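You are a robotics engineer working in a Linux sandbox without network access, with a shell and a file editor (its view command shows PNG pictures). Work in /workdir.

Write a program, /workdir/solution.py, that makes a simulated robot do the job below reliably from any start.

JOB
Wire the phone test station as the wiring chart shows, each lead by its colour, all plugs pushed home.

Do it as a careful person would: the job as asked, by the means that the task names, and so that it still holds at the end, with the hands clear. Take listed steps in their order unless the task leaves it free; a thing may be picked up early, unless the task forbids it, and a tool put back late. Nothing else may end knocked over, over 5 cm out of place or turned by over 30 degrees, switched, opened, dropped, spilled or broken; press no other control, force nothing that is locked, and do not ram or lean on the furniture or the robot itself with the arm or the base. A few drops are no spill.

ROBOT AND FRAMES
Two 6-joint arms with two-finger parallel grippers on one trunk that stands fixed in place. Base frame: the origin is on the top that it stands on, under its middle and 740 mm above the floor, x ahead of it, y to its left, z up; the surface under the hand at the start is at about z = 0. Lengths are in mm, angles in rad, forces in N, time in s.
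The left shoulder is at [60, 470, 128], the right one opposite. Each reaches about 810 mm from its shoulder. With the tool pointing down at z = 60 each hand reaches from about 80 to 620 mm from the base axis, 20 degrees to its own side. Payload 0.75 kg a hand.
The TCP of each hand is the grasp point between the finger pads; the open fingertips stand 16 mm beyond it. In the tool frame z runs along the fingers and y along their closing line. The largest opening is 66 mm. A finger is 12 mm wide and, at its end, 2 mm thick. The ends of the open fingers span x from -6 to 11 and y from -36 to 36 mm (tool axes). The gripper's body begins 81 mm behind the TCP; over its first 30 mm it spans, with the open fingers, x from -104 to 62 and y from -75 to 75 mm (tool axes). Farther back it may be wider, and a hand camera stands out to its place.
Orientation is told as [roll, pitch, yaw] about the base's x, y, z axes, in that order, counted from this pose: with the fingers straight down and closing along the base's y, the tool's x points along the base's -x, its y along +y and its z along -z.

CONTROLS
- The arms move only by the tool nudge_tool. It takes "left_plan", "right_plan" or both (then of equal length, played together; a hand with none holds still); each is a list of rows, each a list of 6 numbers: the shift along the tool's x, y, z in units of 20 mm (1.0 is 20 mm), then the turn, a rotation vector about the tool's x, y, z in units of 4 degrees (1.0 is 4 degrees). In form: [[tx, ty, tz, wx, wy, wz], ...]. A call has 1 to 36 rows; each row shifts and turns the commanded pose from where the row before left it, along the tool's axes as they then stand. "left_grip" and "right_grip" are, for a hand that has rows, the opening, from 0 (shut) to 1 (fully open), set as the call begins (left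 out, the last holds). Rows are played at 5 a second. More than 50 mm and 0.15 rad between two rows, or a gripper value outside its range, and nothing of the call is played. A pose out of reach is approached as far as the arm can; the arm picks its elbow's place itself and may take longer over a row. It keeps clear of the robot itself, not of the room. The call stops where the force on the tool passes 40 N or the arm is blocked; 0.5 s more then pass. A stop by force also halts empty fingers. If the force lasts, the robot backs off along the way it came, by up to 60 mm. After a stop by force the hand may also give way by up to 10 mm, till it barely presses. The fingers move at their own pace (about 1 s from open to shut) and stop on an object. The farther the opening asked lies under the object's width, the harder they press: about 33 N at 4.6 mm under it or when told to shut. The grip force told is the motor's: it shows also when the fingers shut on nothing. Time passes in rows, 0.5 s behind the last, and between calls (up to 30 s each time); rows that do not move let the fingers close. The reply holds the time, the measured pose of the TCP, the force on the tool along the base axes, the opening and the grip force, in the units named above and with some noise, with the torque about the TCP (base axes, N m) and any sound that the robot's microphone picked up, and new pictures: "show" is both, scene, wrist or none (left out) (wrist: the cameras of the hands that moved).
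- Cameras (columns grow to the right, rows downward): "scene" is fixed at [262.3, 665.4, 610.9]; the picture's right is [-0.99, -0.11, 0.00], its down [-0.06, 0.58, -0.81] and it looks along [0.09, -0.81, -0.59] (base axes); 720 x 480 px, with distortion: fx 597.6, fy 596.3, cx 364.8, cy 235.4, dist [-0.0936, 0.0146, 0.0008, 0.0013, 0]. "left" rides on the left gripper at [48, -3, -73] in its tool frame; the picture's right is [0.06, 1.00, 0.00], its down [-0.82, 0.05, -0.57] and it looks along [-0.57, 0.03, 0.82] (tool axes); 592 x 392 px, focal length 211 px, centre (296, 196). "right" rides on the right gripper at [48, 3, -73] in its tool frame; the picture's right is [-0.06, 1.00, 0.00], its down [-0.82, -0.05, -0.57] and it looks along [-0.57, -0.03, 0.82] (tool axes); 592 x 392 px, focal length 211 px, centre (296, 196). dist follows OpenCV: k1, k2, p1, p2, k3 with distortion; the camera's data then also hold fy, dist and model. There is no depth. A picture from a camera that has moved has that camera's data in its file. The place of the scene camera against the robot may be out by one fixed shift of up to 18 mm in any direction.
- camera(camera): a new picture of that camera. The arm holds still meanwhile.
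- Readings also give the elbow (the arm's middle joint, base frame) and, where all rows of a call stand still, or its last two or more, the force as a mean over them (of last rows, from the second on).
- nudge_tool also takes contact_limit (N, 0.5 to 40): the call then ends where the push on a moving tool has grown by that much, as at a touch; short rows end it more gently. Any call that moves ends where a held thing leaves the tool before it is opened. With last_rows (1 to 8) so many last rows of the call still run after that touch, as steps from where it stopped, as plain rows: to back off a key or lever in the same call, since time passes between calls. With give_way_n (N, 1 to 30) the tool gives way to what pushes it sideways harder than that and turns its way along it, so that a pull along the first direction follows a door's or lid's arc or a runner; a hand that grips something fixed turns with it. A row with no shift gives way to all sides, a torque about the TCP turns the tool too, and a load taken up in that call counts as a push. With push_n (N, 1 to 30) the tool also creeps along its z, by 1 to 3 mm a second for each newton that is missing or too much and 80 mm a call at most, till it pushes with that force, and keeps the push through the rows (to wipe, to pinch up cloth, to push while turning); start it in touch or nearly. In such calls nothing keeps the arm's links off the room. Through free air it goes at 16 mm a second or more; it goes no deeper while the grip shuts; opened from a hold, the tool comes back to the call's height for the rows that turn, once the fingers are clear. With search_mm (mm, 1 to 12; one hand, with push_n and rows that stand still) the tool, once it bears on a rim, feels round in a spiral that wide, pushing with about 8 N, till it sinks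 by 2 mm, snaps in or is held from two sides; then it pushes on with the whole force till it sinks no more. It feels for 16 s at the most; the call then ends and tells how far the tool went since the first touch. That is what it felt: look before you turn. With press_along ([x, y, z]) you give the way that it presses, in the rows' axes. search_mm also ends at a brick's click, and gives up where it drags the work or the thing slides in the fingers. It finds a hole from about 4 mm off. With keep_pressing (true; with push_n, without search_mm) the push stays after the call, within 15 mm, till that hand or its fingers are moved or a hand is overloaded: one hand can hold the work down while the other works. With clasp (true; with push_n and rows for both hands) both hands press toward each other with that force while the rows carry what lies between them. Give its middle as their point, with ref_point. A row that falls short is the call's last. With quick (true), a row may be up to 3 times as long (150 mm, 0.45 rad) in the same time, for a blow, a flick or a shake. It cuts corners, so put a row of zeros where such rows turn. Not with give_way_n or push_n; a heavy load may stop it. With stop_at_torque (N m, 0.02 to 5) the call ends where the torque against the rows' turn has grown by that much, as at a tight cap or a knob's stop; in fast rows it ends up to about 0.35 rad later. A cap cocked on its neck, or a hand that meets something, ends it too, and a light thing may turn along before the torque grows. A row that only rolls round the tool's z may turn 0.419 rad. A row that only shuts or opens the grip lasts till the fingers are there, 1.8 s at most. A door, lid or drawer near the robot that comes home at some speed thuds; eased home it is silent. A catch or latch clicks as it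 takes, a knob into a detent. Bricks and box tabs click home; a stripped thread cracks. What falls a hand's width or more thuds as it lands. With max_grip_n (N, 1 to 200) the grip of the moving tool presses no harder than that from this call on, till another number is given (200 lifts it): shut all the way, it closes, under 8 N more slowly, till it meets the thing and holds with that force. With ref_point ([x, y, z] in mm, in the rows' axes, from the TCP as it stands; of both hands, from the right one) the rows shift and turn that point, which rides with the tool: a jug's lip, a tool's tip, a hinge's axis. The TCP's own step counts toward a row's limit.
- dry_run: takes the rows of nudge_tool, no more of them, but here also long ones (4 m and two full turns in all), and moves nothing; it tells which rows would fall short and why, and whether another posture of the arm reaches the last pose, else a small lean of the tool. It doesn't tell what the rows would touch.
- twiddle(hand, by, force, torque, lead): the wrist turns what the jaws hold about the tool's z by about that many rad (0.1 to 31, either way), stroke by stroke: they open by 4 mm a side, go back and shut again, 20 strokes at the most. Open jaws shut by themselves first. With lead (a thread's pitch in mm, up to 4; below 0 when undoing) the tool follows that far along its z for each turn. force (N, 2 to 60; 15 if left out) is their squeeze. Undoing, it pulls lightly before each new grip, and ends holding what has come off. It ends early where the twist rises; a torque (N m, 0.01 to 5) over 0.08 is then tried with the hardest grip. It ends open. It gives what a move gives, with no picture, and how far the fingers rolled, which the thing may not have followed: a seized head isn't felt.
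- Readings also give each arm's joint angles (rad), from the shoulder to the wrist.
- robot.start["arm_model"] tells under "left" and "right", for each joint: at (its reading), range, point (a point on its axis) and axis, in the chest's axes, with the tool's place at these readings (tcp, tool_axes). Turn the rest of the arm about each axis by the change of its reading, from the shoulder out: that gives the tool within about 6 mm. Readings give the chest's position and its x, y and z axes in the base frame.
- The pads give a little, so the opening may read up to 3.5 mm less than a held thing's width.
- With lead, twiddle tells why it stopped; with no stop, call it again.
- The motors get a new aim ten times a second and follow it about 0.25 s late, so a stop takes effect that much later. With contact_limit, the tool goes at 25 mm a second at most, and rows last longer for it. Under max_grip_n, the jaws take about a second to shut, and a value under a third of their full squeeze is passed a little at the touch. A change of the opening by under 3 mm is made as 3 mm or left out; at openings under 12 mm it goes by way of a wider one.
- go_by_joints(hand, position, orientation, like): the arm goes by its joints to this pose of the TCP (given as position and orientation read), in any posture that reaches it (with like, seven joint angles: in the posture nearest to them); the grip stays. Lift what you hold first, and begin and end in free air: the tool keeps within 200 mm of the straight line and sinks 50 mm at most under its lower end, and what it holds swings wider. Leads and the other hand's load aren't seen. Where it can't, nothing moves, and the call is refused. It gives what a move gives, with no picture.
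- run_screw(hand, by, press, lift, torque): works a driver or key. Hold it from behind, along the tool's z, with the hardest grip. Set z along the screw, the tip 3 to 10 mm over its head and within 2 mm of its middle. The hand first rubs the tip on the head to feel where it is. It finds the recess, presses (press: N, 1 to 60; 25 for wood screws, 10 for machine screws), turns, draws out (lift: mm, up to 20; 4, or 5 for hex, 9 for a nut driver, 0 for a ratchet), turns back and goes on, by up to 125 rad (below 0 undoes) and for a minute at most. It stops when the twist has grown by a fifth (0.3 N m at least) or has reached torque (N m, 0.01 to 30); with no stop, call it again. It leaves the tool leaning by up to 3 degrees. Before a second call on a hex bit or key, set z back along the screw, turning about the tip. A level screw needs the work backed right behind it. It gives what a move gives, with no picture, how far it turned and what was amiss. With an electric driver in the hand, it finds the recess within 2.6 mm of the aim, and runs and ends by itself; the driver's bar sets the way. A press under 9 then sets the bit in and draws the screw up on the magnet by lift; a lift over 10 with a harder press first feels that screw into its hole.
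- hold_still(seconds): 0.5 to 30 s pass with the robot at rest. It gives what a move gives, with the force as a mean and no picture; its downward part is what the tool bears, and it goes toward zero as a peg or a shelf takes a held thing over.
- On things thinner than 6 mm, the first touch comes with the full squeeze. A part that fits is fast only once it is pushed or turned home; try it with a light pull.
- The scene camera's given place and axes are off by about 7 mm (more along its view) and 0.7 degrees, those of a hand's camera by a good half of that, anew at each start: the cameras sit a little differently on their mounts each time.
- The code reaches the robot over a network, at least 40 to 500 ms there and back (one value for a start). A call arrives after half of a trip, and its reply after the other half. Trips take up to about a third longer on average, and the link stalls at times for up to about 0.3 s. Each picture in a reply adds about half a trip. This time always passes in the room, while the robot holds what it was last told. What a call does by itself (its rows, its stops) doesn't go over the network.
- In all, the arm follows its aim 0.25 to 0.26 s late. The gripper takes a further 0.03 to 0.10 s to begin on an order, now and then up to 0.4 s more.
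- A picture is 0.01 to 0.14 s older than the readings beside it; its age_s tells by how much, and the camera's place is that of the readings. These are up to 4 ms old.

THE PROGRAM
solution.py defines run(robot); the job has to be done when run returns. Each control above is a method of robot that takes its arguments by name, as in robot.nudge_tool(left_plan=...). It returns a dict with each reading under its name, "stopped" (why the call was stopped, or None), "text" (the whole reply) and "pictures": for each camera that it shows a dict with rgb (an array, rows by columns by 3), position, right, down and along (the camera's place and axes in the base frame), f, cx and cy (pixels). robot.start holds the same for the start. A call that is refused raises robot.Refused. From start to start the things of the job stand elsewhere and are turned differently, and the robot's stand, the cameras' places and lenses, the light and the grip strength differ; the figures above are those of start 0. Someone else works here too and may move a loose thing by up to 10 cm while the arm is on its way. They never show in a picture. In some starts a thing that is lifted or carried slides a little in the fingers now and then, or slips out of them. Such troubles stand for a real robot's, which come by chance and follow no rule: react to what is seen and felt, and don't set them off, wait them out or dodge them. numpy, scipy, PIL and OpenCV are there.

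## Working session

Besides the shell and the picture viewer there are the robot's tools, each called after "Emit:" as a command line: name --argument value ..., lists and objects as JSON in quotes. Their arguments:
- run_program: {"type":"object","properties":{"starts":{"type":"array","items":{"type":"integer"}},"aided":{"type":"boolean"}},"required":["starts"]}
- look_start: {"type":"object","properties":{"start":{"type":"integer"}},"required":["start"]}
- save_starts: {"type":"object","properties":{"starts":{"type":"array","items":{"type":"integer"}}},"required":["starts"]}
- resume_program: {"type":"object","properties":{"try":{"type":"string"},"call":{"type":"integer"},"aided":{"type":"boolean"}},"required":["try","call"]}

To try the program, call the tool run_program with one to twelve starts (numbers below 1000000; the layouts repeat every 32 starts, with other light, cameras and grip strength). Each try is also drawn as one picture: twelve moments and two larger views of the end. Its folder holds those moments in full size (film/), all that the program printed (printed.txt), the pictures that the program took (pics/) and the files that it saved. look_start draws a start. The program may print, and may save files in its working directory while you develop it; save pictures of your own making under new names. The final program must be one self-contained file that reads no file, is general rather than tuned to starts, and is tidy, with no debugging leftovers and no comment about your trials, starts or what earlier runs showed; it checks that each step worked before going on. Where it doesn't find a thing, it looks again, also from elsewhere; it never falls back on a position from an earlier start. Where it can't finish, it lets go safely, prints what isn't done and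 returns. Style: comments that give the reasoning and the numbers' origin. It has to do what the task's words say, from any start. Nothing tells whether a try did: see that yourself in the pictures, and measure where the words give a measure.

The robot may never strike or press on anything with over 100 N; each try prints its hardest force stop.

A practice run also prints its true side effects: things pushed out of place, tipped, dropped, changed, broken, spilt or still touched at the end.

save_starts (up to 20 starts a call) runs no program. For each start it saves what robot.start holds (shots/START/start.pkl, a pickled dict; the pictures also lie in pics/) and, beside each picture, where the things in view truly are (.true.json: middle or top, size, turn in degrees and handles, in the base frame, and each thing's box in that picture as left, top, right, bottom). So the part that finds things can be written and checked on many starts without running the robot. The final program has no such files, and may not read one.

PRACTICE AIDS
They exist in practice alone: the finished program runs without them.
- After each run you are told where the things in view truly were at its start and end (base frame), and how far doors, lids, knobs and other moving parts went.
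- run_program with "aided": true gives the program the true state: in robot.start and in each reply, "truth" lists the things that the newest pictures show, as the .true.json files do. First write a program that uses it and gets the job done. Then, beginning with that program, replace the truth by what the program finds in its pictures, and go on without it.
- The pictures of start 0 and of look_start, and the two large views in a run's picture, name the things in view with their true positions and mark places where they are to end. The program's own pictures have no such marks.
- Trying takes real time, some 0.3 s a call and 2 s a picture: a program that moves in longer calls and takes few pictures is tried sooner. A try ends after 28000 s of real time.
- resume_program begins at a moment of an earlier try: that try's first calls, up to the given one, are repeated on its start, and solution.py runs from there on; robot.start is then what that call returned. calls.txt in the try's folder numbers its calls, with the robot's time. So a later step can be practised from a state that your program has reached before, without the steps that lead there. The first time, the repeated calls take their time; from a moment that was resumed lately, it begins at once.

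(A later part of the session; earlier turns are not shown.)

```bash
cd /workdir && sed -n 243,262p src/h_job.py; echo ......; sed -n 520,899p src/h_job.py
```

```text
        if spot.distance(plug) > 60 and not self.held:
            sight = self.look_down(spot.middle, [grip.hand]) or sight
        area = lattice(np.arange(-54, 22, 3), np.arange(-33, 34, 3), [5])
        weights = np.minimum(1, np.exp((14 - np.hypot(area[:, 1], np.maximum(np.abs(area[:, 0] + 12) - 14, 0))) / 8))
        points = np.array([apply(place.pose, area * [1, 1, 0]) for place in places])
        doubt = np.where(np.linalg.norm(points - sight.camera[:3, 3], axis=-1) < 290,
                         0.15 * (1 - sight.read(sight.bench, points)), 0.15)
        return best(costs + 10 * (sight.read(sight.clutter(), points) + doubt) @ weights)

    # ------------------------------------------------------------ picking up and laying down

    def straddle_plug(self, grip, plug):
        """Brings the open fingers low over a plug's body. Gives the plug as it is seen from there."""
        hand = grip.hand

        def confirm(found, least):
            note("   hover", self.robot.n, round(found.merit, 2), gap(plug.pose, found.pose) * [1, 1, 1, 57, 57, 57], self.world.fit)
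            # One that hangs in a socket can't have gone far, and a black one hardly shows there.
            if found.merit < least and plug.on_bench:
                raise Setback("the plug isn't where it was")
......
                self.let_go(hand)
        except Setback:
            hand.play([shifted(hand.aim, 40 * Z)] * 2)

    # ------------------------------------------------------------ plugging in

    def before(self, mouth, distance):
        """The tool's pose with the held plug's nose this far before a mouth."""
        return mouth @ along(-self.held.kind.nose - distance) @ invert(self.held.pose)

    def tip(self, mouth):
        """Where the held plug's nose is, in a mouth's frame."""
        return apply(invert(mouth) @ self.world.tool(self.busy) @ self.held.pose, (self.held.kind.nose, 0, 0))

    def farther(self, hand, ahead):
        """Takes the held plug to be that much farther ahead. Pictures leave a doubt mainly along
        the line of sight, so it is moved along that."""
        ray = apply(self.held.pose, self.held.kind.nose * X) - hand.mount[:3, 3]
        self.held.pose = shifted(self.held.pose, ray * ahead / (ray @ self.held.pose[:3, 0]))

    def see_held(self, grip, socket, asides):
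        """Sees how the plug sits in the fingers, with the pale bench behind it. Tells whether it could."""
        hand, mouth = grip.hand, self.mouth(socket)[:3, 3]
        poses = [frame(tool_axes(0, lean), (mouth[0] - back, mouth[1] - aside * hand.sign, 60)) for aside in asides
                 for lean, back in ((0.1, 100), (0.25, 115), (0.1, 80), (0.4, 120), (0.4, 80))]
        height = 60 if abs(self.world.tool(hand)[1, 3] - mouth[1]) < 30 else 90
        pose = next((pose for pose in poses if self.reaches(hand, 0, pose) and self.route(hand, pose, height)),
                    self.before(self.mouth(socket), 30))
        self.travel(hand, pose, height, show="wrist")
        self.check_grip(grip)
        tool = self.world.tool(hand)
        sight = Sight(hand.view(1), self.world.camera(hand), self.world.devices())
        plug = sight.between_pads(self.held.at(tool @ self.held.pose))
        note("   held", self.robot.n, round(plug.merit, 2), gap(np.eye(4), invert(tool @ self.held.pose) @ plug.pose) * [1, 1, 1, 57, 57, 57])
        # Once a plug has swung by over 15 degrees between the pads, its fit can't be trusted.
        if plug.merit < 0.5 or abs(gap(self.held.pose, invert(tool) @ plug.pose)[4]) > 0.26:
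            return False
        self.held = plug.at(invert(tool) @ plug.pose)
        return True

    def size_up(self, grip, socket):
        """Sees how the plug sits in the fingers, and then finds the socket. The lead's other plug may
        lie behind the held one and spoil the fit, so that is tried at a second place."""
        hand = grip.hand
        if self.askew(grip) or not any(self.see_held(grip, socket, asides) for asides in ((0, 40, 80), (50, -45, 95))):
            raise Setback("the plug doesn't sit well in the fingers")
        if not self.reaches(hand, grip.width, self.before(self.mouth(socket), -socket.kind.nose)):
            raise Setback("the plug sits too askew in the fingers")

        for distance in (40, 18) if self.passable(hand, [self.before(self.mouth(socket), 40)]) else (18, 14):
            self.go(hand, self.before(self.mouth(socket), distance), pace=12, show="wrist")
            sight = self.look(hand)
            found = socket.find(sight.view, sight.camera, self.mouth(socket))
            note("   socket", self.robot.n, round(socket.score, 2), self.world.fit, None if found is None else socket.moved)
            if found is not None:
                self.world.pin(hand, sight.view, socket.place[:3, 3], found)

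    def line_up(self, grip, mouth):
        """Brings the nose before the mouth. The last stretch is always gone forward, as friction
        makes any small move in which a joint turns back go wrong by a millimetre or two."""
        for _ in range(5):
            self.go(grip.hand, self.before(mouth, 12), self.before(mouth, 3), pace=4)
            note("      nose", self.tip(mouth), grip.hand.force)
            touching = grip.hand.force @ mouth[:3, 0] < -4
            if touching or np.hypot(*self.tip(mouth)[1:]) < 0.8:
                break
        self.check_grip(grip)
        return touching or np.hypot(*self.tip(mouth)[1:]) < 2

    def push(self, hand, rest, mouth, force):
        """Pushes along the socket's axis; `rest` is the aim at which the tool wouldn't press. The push is
        eased at its end, as an aim left over 80 mm off the tool (some 21 N) may be dropped with no notice."""
        forces = [force * share for share in (0.85, 0.93, 1, 1, 1)] + [min(force, 15)] * 2
        hand.play([hand.pressing(rest, mouth[:3, 0] * force) for force in forces])
        note("      push", force, self.held and self.tip(mouth), hand.force, hand.heard, hand.halted and hand.halted[:60])

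    def press(self, hand, mouth):
        """Pushes the plug in, ever harder while the mouth holds its nose from the sides. Tells
        whether it is in; if not, the hand draws back."""
        inward, nose, hand.heard = mouth[:3, 0], self.held.kind.nose, ""
        first, wedged = self.tip(mouth), False
        touch = shifted(hand.aim, inward * max(0, -0.5 - first[0]))
        hand.play([touch] * 2 + [hand.pressing(touch, inward * force) for force in (1, 2, 3, 4, 5, 6, 6)])
        loaded = entry = self.tip(mouth)
        note("      load", self.robot.n, loaded, hand.force, hand.halted)
        if loaded[0] > -0.6:
            # Pushed round in a circle, a nose that has missed the mouth slides away on the front.
            hand.play([hand.pressing(touch, mouth[:3, :3] @ (6, 3.5 * np.cos(angle), 3.5 * np.sin(angle)))
                       for angle in np.linspace(0, 2 * np.pi, 13)] + [hand.pressing(touch, 6 * inward)] * 2)
            note("      wiggle", self.tip(mouth), hand.force, hand.halted)
            entry = min(loaded, self.tip(mouth), key=lambda tip: np.hypot(*tip[1:]))
        for force in (9, 13, 17, 21, 25, 29):
            tip = self.tip(mouth)
            rest = shifted(touch, inward * max(0, tip[0] - max(first[0], -0.5)))
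            if "snap" in hand.heard:
                # The snap comes up to a millimetre before the end of the way.
                self.push(hand, rest, mouth, min(max(force + 2, 19), 29))
                break
            if not -0.6 < tip[0] < nose + 2.5 or np.hypot(*tip[1:]) > 3 or np.hypot(*(tip - entry)[1:]) > 1.7:
                break
            self.push(hand, rest, mouth, force)
            # Reaching far across, the arm is blocked at some 20 N. If the nose is in, the nearer hand takes over.
            wedged = hand.halted and self.tip(mouth)[0] > max(2.4, loaded[0] + 1.5)
            if wedged:
                break
        hand.relax()
        note("   press", self.robot.n, hand.heard, self.tip(mouth), hand.force, "WEDGED" * bool(wedged))
        if (wedged or "snap" in hand.heard) and self.tip(mouth)[0] > 0:
            return True
        if not -0.6 < loaded[0] < 2.2:
            # The nose met the front early or late. Under this load it should have read 0.5 mm.
            self.farther(hand, np.clip(0.5 - loaded[0], -4, 4))
        for _ in range(2):
            self.go(hand, shifted(self.world.tool(hand), -inward * (14 + max(0, self.tip(mouth)[0]))), pace=6, free=False)
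            if self.tip(mouth)[0] < -6:
                return False
        hand.relax()        # the socket holds the plug against a pull
        return True

    def insert(self, grip, socket):
        """The mouth takes the nose within a millimetre, so it is tried at spots about that far apart.
        A miss may shift the plug in the fingers, so it is sized up each time."""
        self.farther(grip.hand, 0.6 if socket.kind is WIDE else 1.2)    # noses meet the front that much earlier than seen
        for aside in ((0, 0), (0, 0), (0, 1.1), (0, -1.1), self.chance.uniform(-1.8, 1.8, 2)):
            self.size_up(grip, socket)
            mouth = self.mouth(socket) @ shifted(np.eye(4), (0, *aside))
            note("   peck", aside)
            if self.line_up(grip, mouth) and self.press(grip.hand, mouth):
                self.home[socket] = self.held.colour
                self.let_go(grip.hand)
                if "snap" not in grip.hand.heard:
                    self.inspect(socket, doubtful=True)
                return
        raise Setback("the plug doesn't go in")

    def connect(self, colour, socket, zone=(-np.inf, np.inf)):
        """Finds the plug, frees it or passes it to the other hand if need be, and pushes it home.
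        Where the socket's y is not within `zone`, the plug is only laid down in the zone."""
        mouth, shun, rolled = self.mouth(socket)[:3, 3], [], []
        near, roll, parking = None, 0.0, outside(zone, mouth[1]) > 0
        for _ in range(10):
            if socket in self.home:
                return
            grip = None
            try:
                sight, plug = self.locate(colour, socket, near)
                if plug is None:
                    return self.glimpse and self.stir(*self.glimpse)
                if parking and outside(zone, plug.middle[1]) < 12:
                    self.seen[colour, socket.kind] = plug
                    return
                near, trail = plug.middle, sight.trail(plug)
                clutter = sight.clutter(plug, trail)
                plug = plug.lying(0, roll) if roll else plug
                grip = None if parking else self.direct_grip(plug, socket, roll)
                note(self.robot.n, colour, socket.name, plug.middle[:2].round(), round(np.degrees(plug.heading)), "merit", round(plug.merit, 2), "crossed", round(self.crossed(sight, clutter, plug.foot, -plug.kind.length - 3, plug.kind.nose, plug.kind.width / 2 + 7)), grip and (grip.hand.side, grip.lean, round(grip.roll, 2)), "PARK %s" % np.round(zone) if parking else "")
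                spot = None
                if not grip or any(np.linalg.norm((plug.foot @ grip.place)[:2, 3] - old) < 14 for old in shun):
                    grip = self.shifting_grip(sight, clutter, plug, trail, np.clip(mouth[1], *zone), shun)
                    if not grip.on_body:
                        self.drag(sight, clutter, grip, plug)
                        continue
                    spot = self.free_spot(sight, grip, plug, socket, zone, roll)
                    note("   spot", spot.middle[:2].round(), round(np.degrees(spot.heading)))
                    if parking and outside(zone, spot.middle[1]) > max(12, outside(zone, plug.middle[1]) - 25):
                        self.seen[colour, socket.kind] = plug
                        return      # the zone is out of reach
                pull, level = self.pull_for(sight, clutter, grip, plug), not grip.roll
                note("   pull", round(pull))
                self.take(grip, plug)
                if level and not self.askew(grip):
                    roll = 0.0
                if spot is None and self.askew(grip):
                    roll = self.tilt(grip.hand)
                    if roll and sum(other.distance(plug) < 25 for other in rolled) < 2 and self.direct_grip(plug.lying(0, roll), socket, roll):
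                        rolled.append(plug)
                        self.let_go(grip.hand)
                        continue
                    self.awkward.append(plug)
                self.lift(grip, pull)
                if spot is None and (grip.shallow or self.askew(grip)):
                    spot = self.free_spot(sight, grip, plug, socket, zone, roll)
                    note("   spot", spot.middle[:2].round(), round(np.degrees(spot.heading)))
                toward = spot.middle if spot else mouth - 100 * X
                if np.isfinite(zone).any() and abs(toward[1] - plug.middle[1]) > 80:
                    self.swing(grip.hand, toward)
                if spot:
                    self.lay_down(grip, spot)
                else:
                    self.insert(grip, socket)
            except Setback as setback:
                note("SETBACK", self.robot.n, setback)
                roll = 0.0
                if self.held:
                    near = (self.world.tool(self.busy) @ self.held.pose)[:3, 3]
                elif grip:
                    shun.append((plug.foot @ grip.place)[:2, 3])
                self.recover()
                if grip is None:
                    return      # work on the other plugs may yet bring this one within reach

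    # ------------------------------------------------------------ keeping the leads apart

    def loose_ends(self, colour):
        """A lead's plugs that are found lying loose, by their sockets."""
        plugs = {}
        for socket in (SOCKETS[name] for name in WIRING[colour] if SOCKETS[name] not in self.home):
            plug = self.locate(colour, socket)[1]
            if plug:
                self.seen[colour, socket.kind] = plugs[socket] = plug
        return plugs

    def ends(self, colour):
        """A lead's open sockets. Where both are, the plug that lies farther their way is first,
        so that it doesn't pass over the other and twist the lead."""
        sockets = [SOCKETS[name] for name in WIRING[colour] if SOCKETS[name] not in self.home]
        places = {socket: plug.middle[1] for socket, plug in self.loose_ends(colour).items()} if len(sockets) == 2 else {}
        way = np.sign(sum(self.mouth(socket)[1, 3] - y for socket, y in places.items()))
        return sorted(sockets, key=lambda socket: -way * places[socket] if socket in places else np.inf)

    def sweep(self):
        """Looks over all the leads. Gives their crossings, by the upper and the lower lead."""
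        crossings, rows = {}, [70, 170, 270]
        for aside in (135, 0, -135):
            for back in rows:
                spot = np.r_[self.world.state[:2] + (-back, aside), 0]
                sight = self.look_down(spot, self.nearer_first(spot))
                for pair in NEIGHBOURS + [pair[::-1] for pair in NEIGHBOURS] if sight else ():
                    for crossing in sight.crossings(*pair):
                        if crossing[0] < self.world.state[0]:
                            crossings.setdefault(pair, []).append(crossing)
                if sight:
                    self.remember(sight, None)
            rows.reverse()
        note("sweep", self.robot.n, *[f"{a}/{b} {np.round(spots)[:, :2].tolist()}" for (a, b), spots in crossings.items()])
        return {pair: np.mean(spots, axis=0) for pair, spots in crossings.items()}

    def unlink(self, upper, lower, rear):
        """Parts two loops that are linked: at the front `upper` lies on `lower`, and at `rear` under
        it. Its plug is laid between the other's two, which takes the front crossing away."""
        others = list(self.loose_ends(lower).values())
        plugs = self.loose_ends(upper)
        if len(others) < 2 or len(plugs) < 2:
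            return
        between = (others[0].middle + others[1].middle) / 2
        socket = min(plugs, key=lambda socket: abs(plugs[socket].middle[1] - between[1]))
        plug = self.locate(upper, socket, plugs[socket].middle)[1]
        if plug is None:
            return
        axes = about_z(np.angle(sum(np.exp(1j * other.heading) for other in others)))
        front = between + axes[:, 0] * ((rear - between) @ axes[:, 0] + np.linalg.norm(plug.pose[:3, 3] - rear))
        ways = lattice(np.arange(0, 101, 10), (0, -0.4, 0.4, -0.8, 0.8))
        for back, yaw in sorted(ways, key=lambda way: way[0] + 60 * abs(way[1])):
            spot = plug.at(frame(about_z(yaw) @ axes, (*(front - back * axes[:, 0])[:2], plug.kind.height / 2)))
            for hand, lean in itertools.product(self.nearer_first(spot.middle), (0.3, 0.5, 0.1)):
                grip = Grip(hand, lean, plug.kind)
                if spot.pose[0, 3] < self.world.state[0] - 35 and self.can_hold(grip, spot) and self.can_hold(grip, plug):
                    note(self.robot.n, upper, socket.name, plug.middle[:2].round(), "UNLINK crossed 0", spot.middle[:2].round())
                    self.take(grip, plug)
                    self.lift(grip, 6)
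                    return self.lay_down(grip, spot)

    def pass_over(self, upper, lower):
        """Takes both ends of a lead across its neighbour, to the side on which it is to end up, before either
        end of that is moved. Else the two would link, and the one could draw the other's plugs out."""
        ours, theirs = ([self.mouth(SOCKETS[name])[1, 3] for name in WIRING[colour]] for colour in (upper, lower))
        way = np.sign(sum(ours) - sum(theirs))
        limit = max((way * plug.middle[1] + 35 for plug in self.loose_ends(lower).values()), default=-1e3)
        # Should that lead have been dragged beyond the upper one's sockets, it has to come back over it anyway.
        limit = min(limit, max(way * y for y in ours) + 60)
        note("pass", upper, lower, round(way * limit))
        for socket in self.ends(upper):
            self.connect(upper, socket, sorted((way * limit, way * np.inf)))

    def sort_out(self):
        """The leads lie black, yellow, blue, red from the left, and end up yellow, black, red, blue. Two
        pairs thus change places, and a lead that lies on another has to be the one to move.
        Gives the order in which the leads then lie free to be plugged in."""
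        for last in (False, False, True):
            on = self.attempt(self.sweep) or {}
            links = [pair for pair in on if pair[::-1] in on and on[pair][0] > on[pair[::-1]][0]]
            if last or not links:
                break
            for pair in links:
                self.attempt(self.unlink, *pair, on[pair[::-1]])
        # Black or red can only go inward once the other side has made room there.
        if ("black", "yellow") in on:
            passes = [("blue", "red"), ("black", "yellow")]
        elif ("red", "blue") in on:
            passes = [("yellow", "black"), ("red", "blue")]
        elif ("yellow", "blue") in on:
            passes = [("yellow", "black"), ("blue", "red")]
        elif ("yellow", "black") in on:
            passes = [("blue", "red"), ("yellow", "black")]
        else:
            passes = [("blue", "red"), ("black", "yellow")]
        for upper, lower in passes:
            self.attempt(self.pass_over, upper, lower)
            if upper == "blue":
                # This plug lies where the black lead is going to hang.
                self.attempt(self.connect, "red", SOCKETS["meter OUT"])
        return [colour for pair in passes[::-1] for colour in pair[::-1]]

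    # ------------------------------------------------------------ checking the work

    def missing(self):
        """By how many the snaps heard, less the pops, fall short of the plugs that are taken to be home."""
        return len(self.home) - sum(hand.latched for hand in self.hands)

    def inspect(self, socket, doubtful=False):
        """Looks whether a plug is home, as work on other leads may have tugged at it. One that
        stands out, or never snapped, is pushed again. Tells whether all was well."""
        plugs, shares = [], []
        for shift in ((0, 0, 0), (-25, 25, 0), (-25, -25, 0)):
            spot = apply(self.mouth(socket), -12 * X)
            sight = self.look_down(spot + shift, self.nearer_first(spot))
            seated = Plug(self.home[socket], socket.kind, self.mouth(socket))
            plug = sight.in_socket(seated)
            plugs.append(plug.at(invert(seated.pose) @ plug.pose, plug.merit))
            shares.append(sight.share(seated))
            note("inspect", self.robot.n, socket.name, round(plug.merit, 2), round(-plugs[-1].pose[0, 3], 1), round(np.degrees(plug.heading)), sight.share(seated), self.world.fit)
            if plug.merit > 0.65:
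                break
        plug, wary = max(plugs, key=lambda plug: plug.merit), self.missing() > 0
        # A black plug hardly shows before a dark device, but it fills over 0.95 of its place; shadow fills up to 0.8.
        if plug.merit < 0.4 and any(share is not None and share < (0.88 if wary else 0.6) for share in shares):
            del self.home[socket]
            return False
        # A plug that is home shows its body 0 to 1.3 mm before the mouth, and up to 1.7 where its tail hangs.
        if wary:
            doubtful |= plug.merit < 0.6 or plug.pose[0, 3] < -1.3
        if not doubtful and (plug.merit < 0.4 or plug.pose[0, 3] > -1.7 and abs(plug.heading) < 0.09):
            return True
        self.push_again(plug.at(self.mouth(socket) @ plug.pose), socket)
        return False

    def push_again(self, plug, socket):
        """Takes a plug that hangs in its socket, sets it straight and pushes it home."""
        grip = self.direct_grip(plug, socket)
        if grip is None:
            raise Setback("no hand can take the plug in its socket")
        hand = grip.hand
        self.take(grip, plug)
        self.held = None        # whatever happens, it is to be left in the socket
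        mouth = self.mouth(socket)
        straighten = frame(about_z(self.world.state[2] - plug.heading), (0, 0, 0))
        self.go(hand, mouth @ straighten @ invert(mouth) @ self.world.tool(hand), pace=3, free=False)
        rest = hand.aim
        for force in (8, 16, 22, 27, 31):
            if force < 25 or self.missing() > 0:
                self.push(hand, rest, mouth, force)
        hand.relax()
        self.let_go(hand)

    def attempt(self, step, *arguments):
        """Runs a step; after a setback the hand is made safe."""
        try:
            return step(*arguments)
        except (Setback, self.robot.Refused) as setback:
            note("SETBACK", self.robot.n, setback)
            self.recover()
            return False

    def run(self):
        sound = []
        if any(self.attempt(self.survey) for _ in range(2)):
            order = self.sort_out()
            for _ in range(5):
                for colour in order:
                    for socket in self.attempt(self.ends, colour) or []:
                        self.attempt(self.connect, colour, socket)
                sound = [socket for socket in SOCKETS.values() if socket in self.home and self.attempt(self.inspect, socket)]
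                if len(sound) == len(SOCKETS):
                    break
        self.attempt(self.call, None)
        for colour, names in WIRING.items():
            for name in names:
                if SOCKETS[name] not in sound:
                    print(f"Not done: the {colour} lead isn't seen to be home in {name}.")
        print("home", len(self.home), "calls", self.robot.n)  # DEV
```

```bash
cd /workdir && cat src/a_arm.py src/c_hand.py src/z_main.py dev.py
```

```text
import copy
import itertools

import cv2
import numpy as np
from scipy.spatial.transform import Rotation

# ---------------------------------------------------------------- geometry

FINGERS_DOWN = np.diag([-1.0, 1.0, -1.0])   # the tool's axes at orientation [0, 0, 0]


def turn(vector):
    return cv2.Rodrigues(np.asarray(vector, float))[0]


def turn_vector(matrix):
    return Rotation.from_matrix(matrix).as_rotvec()


def about_z(angle):
    return turn([0, 0, angle])


def tool_axes(heading, lean):
    """Fingers that close level, across `heading`, and point `lean` rad ahead of straight down."""
    return about_z(heading) @ turn([0, -lean, 0]) @ FINGERS_DOWN


def frame(axes, origin):
    pose = np.eye(4)
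    pose[:3, :3], pose[:3, 3] = axes, origin
    return pose


def invert(pose):
    return frame(pose[:3, :3].T, -pose[:3, :3].T @ pose[:3, 3])


def apply(pose, points):
    return np.asarray(points, float) @ pose[:3, :3].T + pose[:3, 3]


def shifted(pose, shift):
    return frame(pose[:3, :3], pose[:3, 3] + shift)


def along(distance):
    return shifted(np.eye(4), (distance, 0, 0))


def lattice(*ranges):
    """All points whose coordinates come from these ranges, as a list."""
    return np.stack(np.meshgrid(*ranges, indexing="ij"), -1).reshape(-1, len(ranges)).astype(float)


def gap(a, b):
    """Shift and turn, in base axes, that take pose a to pose b."""
    return np.r_[b[:3, 3] - a[:3, 3], turn_vector(b[:3, :3] @ a[:3, :3].T)]


def moved(pose, step):
    return frame(turn(step[3:]) @ pose[:3, :3], pose[:3, 3] + step[:3])


# ---------------------------------------------------------------- arms

class Arm:
    """One arm, moved in the frame of its own readings.

    Each joint is a soft spring with dry friction: it sags, and stops a nearly fixed angle short
    of its aim. So every aim is put that far beyond the goal, joint by joint, and the sag is
    learnt from where the joints come to rest.
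    """

    JOINTS = [0, 1, 3, 4, 5, 6]     # the third of the seven listed joints is fixed
    FRICTION = np.array([4.5, 9.0, 7.5, 2.5, 2.0, 3.5]) / 1000      # half the dead band measured at each joint
    STIFFNESS = np.array([75, 250, 200, 50, 100, 25])               # N m per rad, from pushes on a device

    def __init__(self, robot, side):
        self.robot, self.side = robot, side
        model = robot.start["arm_model"][side]
        chest = np.array(robot.start["chest position"])
        self.q0 = np.array(model["at"])[self.JOINTS]
        self.limits = np.array(model["range"])[self.JOINTS]
        self.points = np.array(model["point"])[self.JOINTS] + chest
        self.axes = np.array(model["axis"])[self.JOINTS]
        self.axes /= np.linalg.norm(self.axes, axis=1)[:, None]
        self.tool0 = frame(Rotation.from_matrix(np.transpose(model["tool_axes"])).as_matrix(),
                           np.array(model["tcp"]) + chest)
        self.sag = np.zeros(6)
        self.heard = ""
        self.latched = 0        # plugs heard to snap in, less those heard to pop out
        self.barred = []        # joint angles at which the robot wouldn't go on
        self.read(robot.start)
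        self.aim = self.pose

    def read(self, reply):
        self.reply = reply
        axes = Rotation.from_euler("xyz", reply[self.side + "_orientation"]).as_matrix()
        self.pose = frame(axes @ FINGERS_DOWN, reply[self.side + "_position"])
        # The pose is told more finely than the joint angles, so these are worked out from it.
        told = np.array(reply[self.side + "_joint angles"])[self.JOINTS]
        self.q = self.inverse(self.pose, told)
        if self.q is None:
            self.q = told
        self.opening = reply[self.side + "_gripper_width"]
        self.force = np.array(reply.get(self.side + "_mean force") or reply[self.side + "_contact_force"])
        self.halted = reply["stopped"] or next((key for key in reply if "out of reach" in key), None)
        sound = str(reply.get("heard", ""))
        self.heard += sound
        self.latched += sound.count("snap") - sound.count("pop")

    def forward(self, q):
        """The tool's pose and its Jacobian (shift, turn) at joint angles q."""
        link = np.eye(4)
        axes, points = np.empty((6, 3)), np.empty((6, 3))
        for j in range(6):
            axes[j], points[j] = link[:3, :3] @ self.axes[j], apply(link, self.points[j])
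            spin = turn(self.axes[j] * (q[j] - self.q0[j]))
            link = link @ frame(spin, self.points[j] - spin @ self.points[j])
        tool = link @ self.tool0
        return tool, np.vstack([np.cross(axes, tool[:3, 3] - points).T, axes.T])

    def inverse(self, pose, q):
        """Joint angles near q for this pose, or None where it is out of reach."""
        q = np.array(q, float)
        for _ in range(40):
            tool, jacobian = self.forward(q)
            step = np.linalg.lstsq(jacobian, gap(tool, pose), rcond=None)[0]
            size = np.abs(step).max()
            q += step * min(1.0, 0.3 / max(size, 1e-9))
            if size < 1e-5:
                return q
        return None

    def rows(self, poses):
        """nudge_tool rows that lead the aim through these poses."""
        rows = []
        for pose in poses:
            step = invert(self.aim) @ pose
            shift, spin = step[:3, 3], turn_vector(step[:3, :3])
            parts = int(max(np.linalg.norm(shift) / 49, np.linalg.norm(spin) / 0.147)) + 1
            for k in range(parts):
                rows.append([float(v) for v in np.r_[turn(-spin * k / parts) @ shift / 20,
                                                     np.degrees(spin) / 4] / parts])
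            self.aim = pose
        return rows

    def plan(self, goals, pace):
        """Aims for straight lines through the goals, and the way each joint turns at the end."""
        aims, pose, q, way = [], self.pose, self.q, np.zeros(6)
        for goal in goals:
            step = gap(pose, goal)
            count = int(max(np.linalg.norm(step[:3]) / pace, np.linalg.norm(step[3:]) / 0.1)) + 1
            for k in range(1, count + 1):
                ahead = self.inverse(moved(pose, step * k / count), q)
                way = np.where(np.abs(ahead - q) > 0.0006, np.sign(ahead - q), way)
                # Where the wrist has to swing far for a short step, it gets more rows for that.
                for q in np.linspace(q, ahead, int(np.abs(ahead - q).max() / 0.2) + 2)[1:]:
                    aims.append(self.forward(q + self.sag + way * self.FRICTION)[0])
            pose = goal
        return aims, q, way

    def play(self, aims, grip=None, **options):
        rows = self.rows(aims)
        if grip is not None:
            options[self.side + "_grip"] = min(1.0, grip / 66.0)
        for first in range(0, len(rows), 36):
            last = first + 36 >= len(rows)
            given = options if last else {k: v for k, v in options.items() if k != "show"}
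            self.read(self.robot.nudge_tool(**{self.side + "_plan": rows[first:first + 36]}, **given))
            if self.halted:
                # A stop sets the aim to where the arm is; out of reach, it stays where the arm could get.
                self.aim = self.pose if self.reply["stopped"] else self.forward(self.q + self.sag)[0]
                self.barred += [] if self.reply["stopped"] else [self.q]
                break
        # Sag and friction make up 33 mm at most. Farther off with no load, the robot has dropped its old aim.
        if np.linalg.norm(gap(self.aim, self.pose)[:3]) > 45 and np.linalg.norm(self.force) < 6:
            self.aim = self.forward(self.q + self.sag)[0]
            note("RESYNC", self.robot.n)

    def move(self, *goals, pace=30.0, free=True, **options):
        """Goes through the goals. Where nothing is in the way, the sag is learnt."""
        before = self.q
        aims, goal, way = self.plan(goals, pace)
        self.play(aims + aims[-1:], **options)
        if free and not self.halted and np.linalg.norm(self.force) < 6:
            short = goal - self.q
            if np.abs(short).max() < 0.05:
                # A joint that hasn't stirred tells something only if it should have.
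                telling = ((self.q - before) * way > 0.002) | (short * way > 0)
                self.sag = np.clip(self.sag + 0.7 * short * telling, -0.05, 0.05)

    def pressing(self, aim, force):
        """`aim`, changed so that the tool pushes with this force (base axes) on what holds it still.
        The joints give so unequally that an aim put straight ahead would push far to one side."""
        torques = self.forward(self.q)[1][:3].T @ force / 1000
        return self.forward(self.inverse(aim, self.q) + torques / self.STIFFNESS)[0]

    def relax(self):
        """Takes the load off the joints, so that the tool stays where it is when it comes free."""
        step = gap(self.aim, self.forward(self.q + self.sag)[0])
        self.play([moved(self.aim, step * share) for share in (0.25, 0.5, 0.75, 1, 1)])


# ---------------------------------------------------------------- hands

# A finger's outline in the tool's frame, y counted outward from half the opening. These corners
# were triangulated from hand camera pictures at several openings, with the tip set 16 mm out.
FINGER_ROOT, TIP_FAR, TIP_NEAR, FINGER_BACK = np.array(
    [[-17.7, 4.9, -40.0], [1.2, 0.0, 14.0], [11.0, 0.6, 16.0], [17.8, 17.7, -20.0]])


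def gripper_points(opening):
    """Points on the fingers, the camera and the gripper's body, in the tool's frame."""
    finger = np.vstack([np.linspace((11, 2, 16), (18, 18, -20), 4), np.linspace((1, 2, 14), (-18, 8, -40), 5), (30, 35, -50)])
    points = np.vstack([finger + Y * opening / 2, (72, 25, -62), (35, 25, -55),
                        lattice([-104], (0, 25, 50, 75), (-81, -111)), (-62, 75, -81), (62, 35, -81), lattice((-20, 30), [75], [-81])])
    return np.vstack([points, points * [1, -1, 1]])


class Hand(Arm):
    """An arm with its camera."""

    def __init__(self, robot, side):
        super().__init__(robot, side)
        self.sign = 1 if side == "left" else -1
        picture = robot.start["pictures"][side]
        axes = np.transpose([picture["right"], picture["down"], picture["along"]])
        self.mount = invert(self.pose) @ frame(Rotation.from_matrix(axes).as_matrix(), picture["position"])

    def room(self, pose):
        """How far the gripper is from its own shoulder. The robot stops it at 55 to 118 mm, by posture."""
        return np.linalg.norm(apply(pose, gripper_points(66)) - self.points[1], axis=1).min()

    def finger(self, s):
        corners = np.array([FINGER_ROOT, TIP_FAR, TIP_NEAR, FINGER_BACK])
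        return (corners + [0, self.opening / 2, 0]) * [1, s, 1]

    def view(self, margin=2):
        """The newest picture, with the part that the gripper covers marked."""
        picture = self.reply["pictures"][self.side]
        height, width = picture["rgb"].shape[:2]
        covered = np.zeros((height, width), np.uint8)
        for s in (-1, 1):
            seen = apply(invert(self.mount), self.finger(s))
            root, far, near, back = [picture["cx"], picture["cy"]] + picture["f"] * seen[:, :2] / seen[:, 2:] - 0.5
            up = (root - far) / np.linalg.norm(root - far)
            out = (back - near) / np.linalg.norm(back - near)
            # Some 35 pixels beyond the tip the finger's carriage takes over from its back.
            knee = near + out * 110
            outline = [far + up * 600, far, near, knee, knee + [s * 600, 0], knee + [s * 600, 600]]
            cv2.fillPoly(covered, [np.int32(np.round(np.array(outline) * 16))], 1, shift=4)
        covered[[0, -1]], covered[:, [0, -1]] = 1, 1
        covered = cv2.dilate(covered, np.ones((2 * margin + 1,) * 2, np.uint8))
        return View(picture, (1 - covered).astype(np.float32))

    def finger_points(self):
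        """Points on the fingers' outline, the outline's run there, and a way that is outward."""
        points, runs, outs = [], [], []
        for s in (-1, 1):
            root, far, near, back = self.finger(s)
            for a, b, count, out in ((far, root, 14, (-s, 0)), (near, far, 4, (-s, 0)),
                                     (near, (near + back) / 2, 10, (0, -1))):
                points += list(np.linspace(a, b, count + 2)[1:-1])
                runs += [(b - a) / np.linalg.norm(b - a)] * count
                outs += [out] * count
        return np.array(points), np.array(runs), np.array(outs)

    def find_mount(self):
        """Fits the camera's place to the fingers' outline: it is told up to 8 mm wrong."""
        picture = self.reply["pictures"][self.side]
        view = View(picture, np.pad(np.ones(np.subtract(picture["rgb"].shape[:2], 2), np.float32), 1))
        points, runs, outs = self.finger_points()
        seen = apply(invert(self.mount), points)
        run = view.project(seen + 0.1 * runs @ self.mount[:3, :3]) - view.project(seen)
        normals = run[:, ::-1] * [1, -1] / np.linalg.norm(run, axis=1)[:, None]
        normals *= np.sign(np.sum(normals * outs, 1))[:, None]
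        steps = np.arange(-12, 12.1, 1.0)
        shifts = np.stack(np.meshgrid(steps, steps, steps), -1).reshape(-1, 1, 3)
        pixels = view.project(seen + shifts)
        grey = np.minimum(view.rgb.mean(2), 0.7)
        contrast = view.sample(pixels + 2 * normals, grey) - view.sample(pixels - 2 * normals, grey)
        shift = shifts[contrast.sum(1).argmax(), 0]
        for reach in (4, 3, 2, 2):
            targets, found = view.find_edges(view.project(seen + shift), normals,
                                             np.tile(DARK, (len(seen), 1)), reach, 0.08)
            off, slope = view.misfit(seen + shift, targets, normals)
            weights = found * robust(off, reach / 2)
            shift = shift - np.linalg.solve(slope.T * weights @ slope + 0.01 * np.eye(3), slope.T * weights @ off)
        share = np.mean(found & (np.abs(off) < 0.8))
        if share > 0.6:
            self.mount = shifted(self.mount, -self.mount[:3, :3] @ shift)
        return share


def run(robot):
    Job(robot).run()


# ---- development only
import pickle as _pk, time as _tm, traceback as _tb
np.set_printoptions(suppress=True, precision=1, linewidth=220)
_nf = None
def note(*w):
    global _nf
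    if _nf is None: _nf = open('notes.txt', 'w')
    print(*w, file=_nf, flush=True)
class _Rec:
    def __init__(s, r):
        s._r = r; s.start = r.start; s.Refused = r.Refused; s._f = open('log.pk', 'wb'); s.n = 0
        s._put('start', {}, r.start)
    def _put(s, n, k, o):
        o = dict(o)
        o['pictures'] = {c: {**p, 'rgb': cv2.imencode('.png', p['rgb'])[1]} for c, p in (o.get('pictures') or {}).items()}
        _pk.dump((n, k, o), s._f); s._f.flush()
    def __getattr__(s, n):
        def f(**k):
            o = getattr(s._r, n)(**k); s.n += 1; s._put(n, k, o); return o
        return f
_run = run
def run(robot):
    try: _run(_Rec(robot))
    except _Enough: print("cut short")
class _Enough(Exception): pass
_Job_init = Job.__init__
def _init(self, robot):
    _Job_init(self, robot); robot.__dict__['job'] = self
Job.__init__ = _init
def _state(job):
    simple = lambda o: {k: copy.deepcopy(v) for k, v in o.__dict__.items() if k not in ('robot', 'reply')}
    plug = lambda p: p and (p.colour, p.kind.name, p.pose)
    return dict(world=simple(job.world), hands=[simple(h) for h in job.hands], busy=job.busy and job.busy.side, held=plug(job.held),
                seen=[plug(p) for p in job.seen.values()], home={s.name: c for s, c in job.home.items()},
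                places={n: s.place for n, s in SOCKETS.items()})
def _restore(robot, d, reply):
    job = Job.__new__(Job); job.robot = robot; job.hands = []
    for h in d['hands']:
        H = Hand.__new__(Hand); H.__dict__.update(h); H.robot = robot; H.reply = reply; H.__dict__.setdefault("halted", None); H.__dict__.setdefault("barred", []); H.__dict__.setdefault("latched", 0 if job.hands else len(d["home"])); job.hands.append(H)
    job.world = World(job.hands); job.world.__dict__.update(d['world'])
    plug = lambda p: p and Plug(p[0], WIDE if p[1] == 'wide' else NARROW, p[2])
    job.busy = {h.side: h for h in job.hands}.get(d['busy']); job.held = plug(d['held']); job.mirages = []; job.awkward = []; job.dragged = set(); job.glimpse = None; job.chance = np.random.default_rng(0)
    job.seen = {(p.colour, p.kind): p for p in map(plug, d['seen'])}; job.home = {SOCKETS[n]: c for n, c in d['home'].items()}
    for n, p in d['places'].items(): SOCKETS[n].place = p
    return job
def _getattr(s, n):
    def f(**k):
        # the state as it stands after the last reply was worked in; only the aim is already that of this call
        if 'job' in s.__dict__:
            st = _state(s.job)
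            for h, H in zip(st['hands'], s.job.hands):
                h['next_aim'] = h['aim']
                h['aim'] = getattr(H, '_aim0', h['aim']) if H.side + '_plan' in k else h['aim']
            with open('states.pk', 'ab') as g: _pk.dump((s.n, st), g)
        if s.n > 700: raise _Enough()
        o = getattr(s._r, n)(**k); s.n += 1; s._put(n, k, o); return o
    return f
_Rec.__getattr__ = _getattr
_rows = Arm.rows
def _rows2(self, poses):
    self._aim0 = self.aim
    return _rows(self, poses)
Arm.rows = _rows2
```

```bash
cd /workdir && cat src/g_rig.py src/f_sockets.py src/d_world.py
```

```text
# ---------------------------------------------------------------- moving and looking

class Setback(Exception):
    """A step didn't work, and may be tried again."""


def heading_of(tool):
    return np.arctan2(-tool[0, 1], tool[1, 1])


class Rig:
    """Both hands, moved by their true poses. Only one at a time is out over the bench."""

    def __init__(self, robot):
        self.robot = robot
        self.hands = [Hand(robot, side) for side in ("left", "right")]
        self.world = World(self.hands)
        self.busy = None

    def posture(self, hand, pose):
        """The joint readings for a true pose of the tool, or None where the arm can't well take it."""
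        wrist, shoulder = apply(pose, (0, 0, -200)), hand.points[1]
        # Upper arm and forearm are 606 mm together, and folded tightly the arm meets its own base.
        # The trunk is a pole of 45 mm radius at the origin.
        reach = wrist[:2] - shoulder[:2]
        nearest = shoulder[:2] + reach * np.clip(-shoulder[:2] @ reach / (reach @ reach), 0, 1)
        if not 190 < np.linalg.norm(wrist - shoulder) < 585 or np.linalg.norm(nearest) < 110 or hand.room(pose) < 105:
            return None
        bearing = np.arctan2(reach[1], reach[0])
        roll = (heading_of(pose) - bearing + np.pi) % (2 * np.pi) - np.pi
        q = self.world.reading(hand, pose, np.array([-hand.sign * bearing, 0.2, 1.5, 0, 1.3, hand.sign * roll]))
        if q is None or np.any(q < hand.limits[:, 0] + 0.08) or np.any(q > hand.limits[:, 1] - 0.08) or q[4] < 0.3:
            return None
        return None if any(np.abs(q - barred)[:3].max() < 0.08 for barred in hand.barred) else q

    def clear(self, pose, opening):
        """Whether the gripper keeps off the devices and the trunk, and its body off the bench."""
        points = apply(pose, gripper_points(opening))
        for name, place in self.world.devices().items():
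            local = apply(invert(place), points)
            if np.all((local > DEVICES[name].low - 2) & (local < DEVICES[name].high + 2), 1).any():
                return False
        body = gripper_points(opening)[:, 2] < -45
        return np.linalg.norm(points[:, :2], axis=1).min() > 70 and points[body, 2].min() > 10

    def reaches(self, hand, opening, *poses):
        return all(self.posture(hand, pose) is not None and self.clear(pose, opening) for pose in poses)

    def passable(self, hand, poses):
        pose, q = self.world.tool(hand), hand.q
        low, high = hand.limits[:, 0] + 0.03, hand.limits[:, 1] - 0.03
        low[4] = 0.2        # near 0 the wrist's first and last joint line up
        low, high, room = np.minimum(low, q - 0.02), np.maximum(high, q + 0.02), min(95, hand.room(pose) - 2)
        for goal in poses:
            step = gap(pose, goal)
            count = int(max(np.linalg.norm(step[:3]) / 40, np.linalg.norm(step[3:]) / 0.2)) + 1
            for k in range(1, count + 1):
                between = moved(pose, step * k / count)
                q = self.world.reading(hand, between, q)
                if q is None or np.any(q < low) or np.any(q > high) or hand.room(between) < room:
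                    return False
            pose = goal
        return True

    def go(self, hand, *poses, **options):
        """Moves the tool straight through true poses."""
        if not self.passable(hand, poses):
            raise Setback("the arm can't get there")
        goals, q = [], hand.q
        for pose in poses:
            q = self.world.reading(hand, pose, q)
            goals.append(hand.forward(q)[0])
        hand.move(*goals, **options)
        if hand.halted:
            raise Setback(hand.halted)

    def settle(self, hand, pose, within, **options):
        """Goes to a pose, and again while friction leaves the tool too far to the side of it."""
        for _ in range(3):
            self.go(hand, pose, **options)
            if np.linalg.norm(gap(self.world.tool(hand), pose)[:2]) < within:
                break

    def route(self, hand, goal, height=110.0):
        """Poses that lead up, over and down to a goal, turning the way round that the wrist allows; or None."""
        here = self.world.tool(hand)
        ends = [shifted(pose, Z * max(0, height - pose[2, 3])) for pose in (here, goal)]
        spin = (heading_of(goal) - heading_of(here) + np.pi) % (2 * np.pi) - np.pi
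        middle = (ends[0][:3, 3] + ends[1][:3, 3]) / 2
        detours = [[]] + [[frame(tool_axes(heading_of(here) + total / 2, 0.15), middle + shift)]
                          for total in (spin, spin - np.sign(spin) * 2 * np.pi)
                          for shift in (0 * X, 50 * hand.sign * Y, 120 * hand.sign * Y, 80 * X)]
        for detour in detours:
            poses = [ends[0], *detour, ends[1], goal]
            if self.passable(hand, poses):
                return poses
        # Close to a joint's end no straight line will do, and the joints are turned evenly instead.
        for end in (ends[1], frame(tool_axes(0, 0.3), (260, 200 * hand.sign, 220))):
            q = self.posture(hand, end)
            poses = [] if q is None else [self.world.tool(hand, between) for between in np.linspace(hand.q, q, 16)[1:]]
            if poses and all(self.clear(pose, hand.opening) and pose[2, 3] > min(here[2, 3] - 5, 80) for pose in poses) \
                    and self.passable(hand, poses + [ends[1], goal]):
                return poses + [ends[1], goal]
        return None

    def travel(self, hand, goal, height=110.0, **options):
        self.call(hand)
        poses = self.route(hand, goal, height)
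        if poses is None:
            raise Setback("the arm can't get there")
        self.go(hand, *poses, **options)

    def call(self, hand):
        """Makes room for a hand: the other one goes to its own side."""
        other = self.busy
        if other not in (None, hand):
            self.travel(other, frame(tool_axes(0, 0.1), (290, 420 * other.sign, 220)), pace=45)
        self.busy = hand

    def view(self, hand):
        if hand.side not in (hand.reply.get("pictures") or {}):
            hand.play([hand.aim], show="wrist")
        return hand.view()

    def look(self, hand):
        """Brings the map up to date with the hand's picture, and gives what it shows."""
        view = self.view(hand)
        self.world.observe(hand, view)
        return Sight(view, self.world.camera(hand), self.world.devices())

    def look_down(self, spot, hands):
        """Looks at a spot from as nearly above it as one of these hands can. Where that isn't
        possible, it looks from behind: most cables run that way, so their height misleads least."""
        for asides in ((0, 35), (70, 110, 160)):
            for hand in hands:
                for aside in asides:
                    for lean, ahead in ((-0.3, -15), (-0.55, 30), (-0.1, -45), (0.1, -75), (0.3, -110), (-0.7, 70)):
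                        axes, eye = tool_axes(0, lean), np.array([spot[0] + ahead, spot[1] + aside * hand.sign, 180])
                        pose = frame(axes, eye - axes @ hand.mount[:3, 3])
                        if eye[0] < self.world.state[0] - 15 and hand.room(pose) > 122 and self.reaches(hand, 66, pose) \
                                and self.route(hand, pose):
                            self.travel(hand, pose, pace=45, grip=66, show="wrist")
                            return self.look(hand)
        return None

    def survey(self):
        """Each hand finds its camera's mount over the bare bench, and then the station."""
        for hand in self.hands[::-1]:
            for x, y in ((190, 170), (170, 100), (220, 260)):
                self.travel(hand, frame(tool_axes(0, -0.35), (x, y * hand.sign, 175)), pace=45, grip=66, show="wrist")
                if hand.find_mount() > 0.6:
                    break
            for x, y, z, lean in ((260, 130, 290, 0.55), (300, 80, 300, 0.45), (220, 160, 300, 0.6)):
                self.travel(hand, frame(tool_axes(0, lean), (x, y * hand.sign, z)), pace=45, show="wrist")
                if self.world.survey(hand, hand.view()):
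                    break
            else:
                raise Setback("the station isn't to be seen")
        return True


# ---------------------------------------------------------------- sockets

class Socket:
    """A socket 40 mm over the bench. Its frame: the middle of the mouth, x inward, z up."""

    MOUTHS = {WIDE: (13.6, 6.0), NARROW: (9.5, 3.8)}      # inside a bright rim 0.7 mm wide

    def __init__(self, name, device, offset, kind, proud=0.0):
        self.name, self.kind = name, kind
        self.place = frame(np.eye(3), (-proud, DEVICES[device].place + offset, 40.0))

    def find(self, view, camera, pose, reach=6.0):
        """The pixel where the picture shows rim and hole, within `reach` of this pose, or None."""
        grain, margin = 0.2, 2.4
        half = np.array(self.MOUTHS[self.kind]) / 2
        local = invert(camera) @ pose
        cells, spare = np.int32((half + margin) / grain), int(reach / grain)
        y, z = np.meshgrid(*(np.arange(-n - spare, n + spare + 1) * grain for n in cells), indexing="ij")
        pixels = view.project(apply(local, np.stack([0 * y, y, z], -1)))
        patch, covered = view.sample(pixels), np.float32(~view.sees(pixels))
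        # The picture is blurred by most of a pixel, which is more along the foreshortened way.
        blur = [0.7 / np.linalg.norm(np.diff(pixels, axis=axis), axis=-1).mean() for axis in (1, 0)]
        inner = np.s_[spare:-spare, spare:-spare]
        hole, outer = (cv2.GaussianBlur(np.float32(np.clip((half[0] + rim - np.abs(y[inner])) / grain + 0.5, 0, 1)
                                                   * np.clip((half[1] + rim - np.abs(z[inner])) / grain + 0.5, 0, 1)),
                                        (0, 0), blur[0], sigmaY=blur[1]) for rim in (0, 0.7))
        shapes = np.array([hole, outer - hole])
        shapes -= shapes.mean((1, 2), keepdims=True)
        ones = np.ones_like(hole)
        sums = np.array([[cv2.matchTemplate(plane, shape, cv2.TM_CCORR) for plane in cv2.split(patch)] for shape in shapes])
        levels = np.einsum("ab,bcij->acij", np.linalg.inv(np.einsum("aij,bij->ab", shapes, shapes)), sums)
        explained = np.sum(levels * sums, (0, 1))
        total = sum(cv2.matchTemplate(plane ** 2, ones, cv2.TM_CCORR)
                    - cv2.matchTemplate(plane, ones, cv2.TM_CCORR) ** 2 / ones.size for plane in cv2.split(patch))
        score = explained / (total + 1e-4 * ones.size) * (np.sum(levels[1] - levels[0], 0) > 0)
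        i, j = np.unravel_index(score.argmax(), score.shape)
        self.score = score[i, j]  # DEV
        if score[i, j] < 0.45 or not (0 < i < 2 * spare and 0 < j < 2 * spare) \
                or cv2.matchTemplate(covered, ones, cv2.TM_CCORR)[i, j] > 0.05 * ones.size:
            return None
        fine = [0.5 * (a - c) / (a - 2 * b + c) for a, b, c in (score[i - 1:i + 2, j], score[i, j - 1:j + 2])]
        self.moved = (np.array([i, j]) - spare + fine) * grain  # DEV
        return view.project(apply(local, np.r_[0, np.array([i, j]) - spare + fine] * grain))


SOCKETS = {socket.name: socket for socket in (
    Socket("battery reader LINK", "reader", 0, NARROW),
    Socket("computer READER", "computer", 28, WIDE, -0.4),
    Socket("computer PHONE", "computer", -28, WIDE, -0.4),
    Socket("green phone", "green phone", 0, NARROW, -0.6),
    Socket("pink phone", "pink phone", 0, NARROW, -0.6),
    Socket("meter OUT", "meter", 24, WIDE),
    Socket("meter IN", "meter", -24, NARROW),
    Socket("charger POWER", "charger", 0, WIDE, 0.8))}


# ---------------------------------------------------------------- the map

class World:
    """Where the station stands and how far each hand truly is from its readings.

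    One Kalman filter holds both. Its state: the station's x, y and heading, then for each arm
    six joint offsets and a rest of shift and turn that changes as the arm moves.
    """

    OFFSETS = np.radians([0.7, 0.7, 0.7, 3.0, 3.0, 3.0])
    REST = np.r_[3.0, 3.0, 3.0, np.radians([0.7, 0.7, 0.7])]

    def __init__(self, hands):
        self.first = {hand.side: 3 + 12 * k for k, hand in enumerate(hands)}
        self.state = np.r_[400.0, np.zeros(26)]
        self.spread = np.diag(np.r_[150.0, 150.0, 0.2, np.tile(np.r_[self.OFFSETS, self.REST], 2)] ** 2)
        self.last = {hand.side: hand.pose for hand in hands}

    @property
    def station(self):
        return frame(about_z(self.state[2]), (*self.state[:2], 0))

    def devices(self):
        return {name: self.station @ shifted(np.eye(4), Y * device.place) for name, device in DEVICES.items()}

    def tool(self, hand, q=None):
        """The tool's true pose, now or at other joint readings."""
        errors = self.state[self.first[hand.side]:][:12]
        return moved(hand.forward((hand.q if q is None else q) + errors[:6])[0], errors[6:])

    def camera(self, hand):
        return self.tool(hand) @ hand.mount

    def reading(self, hand, pose, q):
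        """The joint readings near q at which the tool truly has this pose, or None."""
        errors = self.state[self.first[hand.side]:][:12]
        q = hand.inverse(moved(pose, -errors[6:]), q + errors[:6])
        return None if q is None else q - errors[:6]

    def catch_up(self, hand):
        """The farther the arm has gone, the less is known about the rest of its error."""
        step = gap(self.last[hand.side], hand.pose)
        self.last[hand.side] = hand.pose
        doubt = 1 - np.exp(-(np.linalg.norm(step[:3]) + 200 * np.linalg.norm(step[3:]) + 3) / 400)
        rest = self.first[hand.side] + 6 + np.arange(6)
        keep = np.ones(len(self.state))
        keep[rest] = np.sqrt(1 - doubt)
        self.state = self.state * keep
        self.spread = self.spread * np.outer(keep, keep)
        self.spread[rest, rest] += doubt * self.REST ** 2

    def match(self, view, camera, poses, reach):
        """The devices' visible edge points (in the station's frame), where the picture has an
        edge near each, its normal, and whether there was one."""
        parts = []
        for name, pose in poses.items():
            rows, points, pixels, normals = view.outline(DEVICES[name].edges, invert(camera) @ pose)
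            clear = view.sees(pixels)
            for other in poses:
                if other != name:
                    into = invert(poses[other])
                    clear &= ~hidden(apply(into @ pose, points), apply(into, camera[:3, 3]),
                                     DEVICES[other].low - 1, DEVICES[other].high + 1)
            parts.append(np.c_[points + Y * DEVICES[name].place, pixels, normals, DEVICES[name].edges[rows, 10:13]][clear])
        points, pixels, normals, colours = np.split(np.vstack(parts), [3, 5, 7], axis=1)
        targets, found = view.find_edges(pixels, normals, colours, reach)
        return points, targets, normals, found

    def rough_places(self, view, camera):
        """Slides each device's outline over the bench and takes the best-fitting row of them."""
        into = invert(camera)
        xs, ys = np.arange(240, 580, 4.0), np.arange(-560, 560, 4.0)
        soft = cv2.GaussianBlur(view.rgb, (0, 0), 1.2)
        scores = {}
        for name, device in DEVICES.items():
            score = np.zeros((len(xs), len(ys)), np.float32)
            # The outline changes with the view, so it is drawn anew for each tile of places.
            for i in range(0, len(xs), 17):
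                for j in range(0, len(ys), 14):
                    grid = np.stack(np.meshgrid(xs[i:i + 17], ys[j:j + 14], [0.0], indexing="ij"), -1)[:, :, 0]
                    if abs(grid[..., 1].mean() - device.place) > 260:
                        continue
                    rows, points, _, normals = view.outline(device.edges[::2], into @ frame(np.eye(3), grid.mean((0, 1))))
                    pixels = view.project(apply(into, grid[:, :, None] + points))
                    step = view.sample(pixels - 2 * normals, soft) - view.sample(pixels + 2 * normals, soft)
                    step = np.sum(step * device.edges[::2][rows, 10:13], -1)
                    score[i:i + 17, j:j + 14] = np.sum(np.clip(step / 0.2, -1, 1) * view.sees(pixels), -1) / max(len(rows), 1)
            scores[name] = score
        names = list(DEVICES)
        window = np.ones((13, 13), np.uint8)      # a device is within 24 mm of where its neighbour says
        gaps = [int(round((DEVICES[a].place - DEVICES[b].place) / 4)) for a, b in zip(names, names[1:])]
        totals = [scores[names[0]]]
        for name, cells in zip(names[1:], gaps):
            totals.append(scores[name] + np.roll(cv2.dilate(totals[-1], window), -cells, 1))
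        allowed, places = np.ones_like(totals[0]), {}
        for name, total, cells in zip(names[::-1], totals[::-1], gaps[::-1] + [0]):
            i, j = np.unravel_index(np.where(allowed > 0, total, -9).argmax(), total.shape)
            if scores[name][i, j] > 0.2:
                places[name] = frame(np.eye(3), (xs[i], ys[j], 0))
            allowed = np.zeros_like(total)
            allowed[i, j] = 1
            allowed = np.roll(cv2.dilate(allowed, window), cells, 1)
        return places

    def equations(self, hand, view, spots, targets, normals):
        """The misfit of points of the station and its slope against the state."""
        tool = self.tool(hand)
        camera, spots = tool @ hand.mount, apply(self.station, spots)
        off, slope = view.misfit(apply(invert(camera), spots), targets, normals)
        slope = slope @ camera[:3, :3].T
        full, h = np.zeros((len(off), len(self.state))), self.first[hand.side]
        full[:, :2], full[:, 2] = slope[:, :2], np.cross(spots - self.station[:3, 3], slope)[:, 2]
        full[:, h + 6:h + 12] = -np.c_[slope, np.cross(spots - tool[:3, 3], slope)]
        full[:, h:h + 6] = full[:, h + 6:h + 12] @ hand.forward(hand.q + self.state[h:h + 6])[1]
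        return off, full

    def observe(self, hand, view, reaches=(6, 4, 3, 2, 2), rough=None, least=0.5):
        """Updates the map from a picture, if at least that share of the edges then fits.
        `rough` is a first match that doesn't rest on the map."""
        self.catch_up(hand)
        before, known = self.state, np.linalg.inv(self.spread)
        for reach in reaches:
            points, targets, normals, found = rough or self.match(view, self.camera(hand), self.devices(), reach)
            for scale in ((1e3, 1e3, 30, 12, reach) if rough else (reach, reach / 2)):
                off, slope = self.equations(hand, view, points, targets, normals)
                # Neighbouring points share their errors, so each counts as good to a pixel only.
                weights = found * robust(off, scale)
                information = known + slope.T * weights @ slope
                self.state = self.state + np.linalg.solve(information, known @ (before - self.state) - slope.T * weights @ off)
            rough = None
        fitting = np.sum(found & (np.abs(off) < 1.0))
        self.fit = int(fitting), len(off)  # DEV
        if fitting < max(15, least * len(off)):
            self.state = before
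            return False
        self.spread = np.linalg.inv(information)
        return True

    def pin(self, hand, view, spot, pixel):
        """Makes the map put a spot of the station right at this pixel."""
        off, slope = self.equations(hand, view, np.array([spot, spot]), pixel, np.eye(2))
        gain = self.spread @ slope.T @ np.linalg.inv(slope @ self.spread @ slope.T + 0.002 * np.eye(2))
        self.state, self.spread = self.state - gain @ off, self.spread - gain @ slope @ self.spread

    def survey(self, hand, view):
        """Finds the station in a picture whose pose may be several degrees off."""
        for pitch, yaw in ((0, 0), (0, 1), (0, -1), (1, 0), (-1, 0), (1, 1), (-1, -1), (1, -1), (-1, 1)):
            camera = moved(self.camera(hand), np.r_[0, 0, 0, 0, 0.07 * pitch, 0.12 * yaw])
            places = self.rough_places(view, camera)
            if len(places) >= 3 and self.observe(hand, view, (6, 8, 6, 5, 4, 3, 2, 2),
                                                 self.match(view, camera, places, 6), 0.7):
                return True
        return False
```

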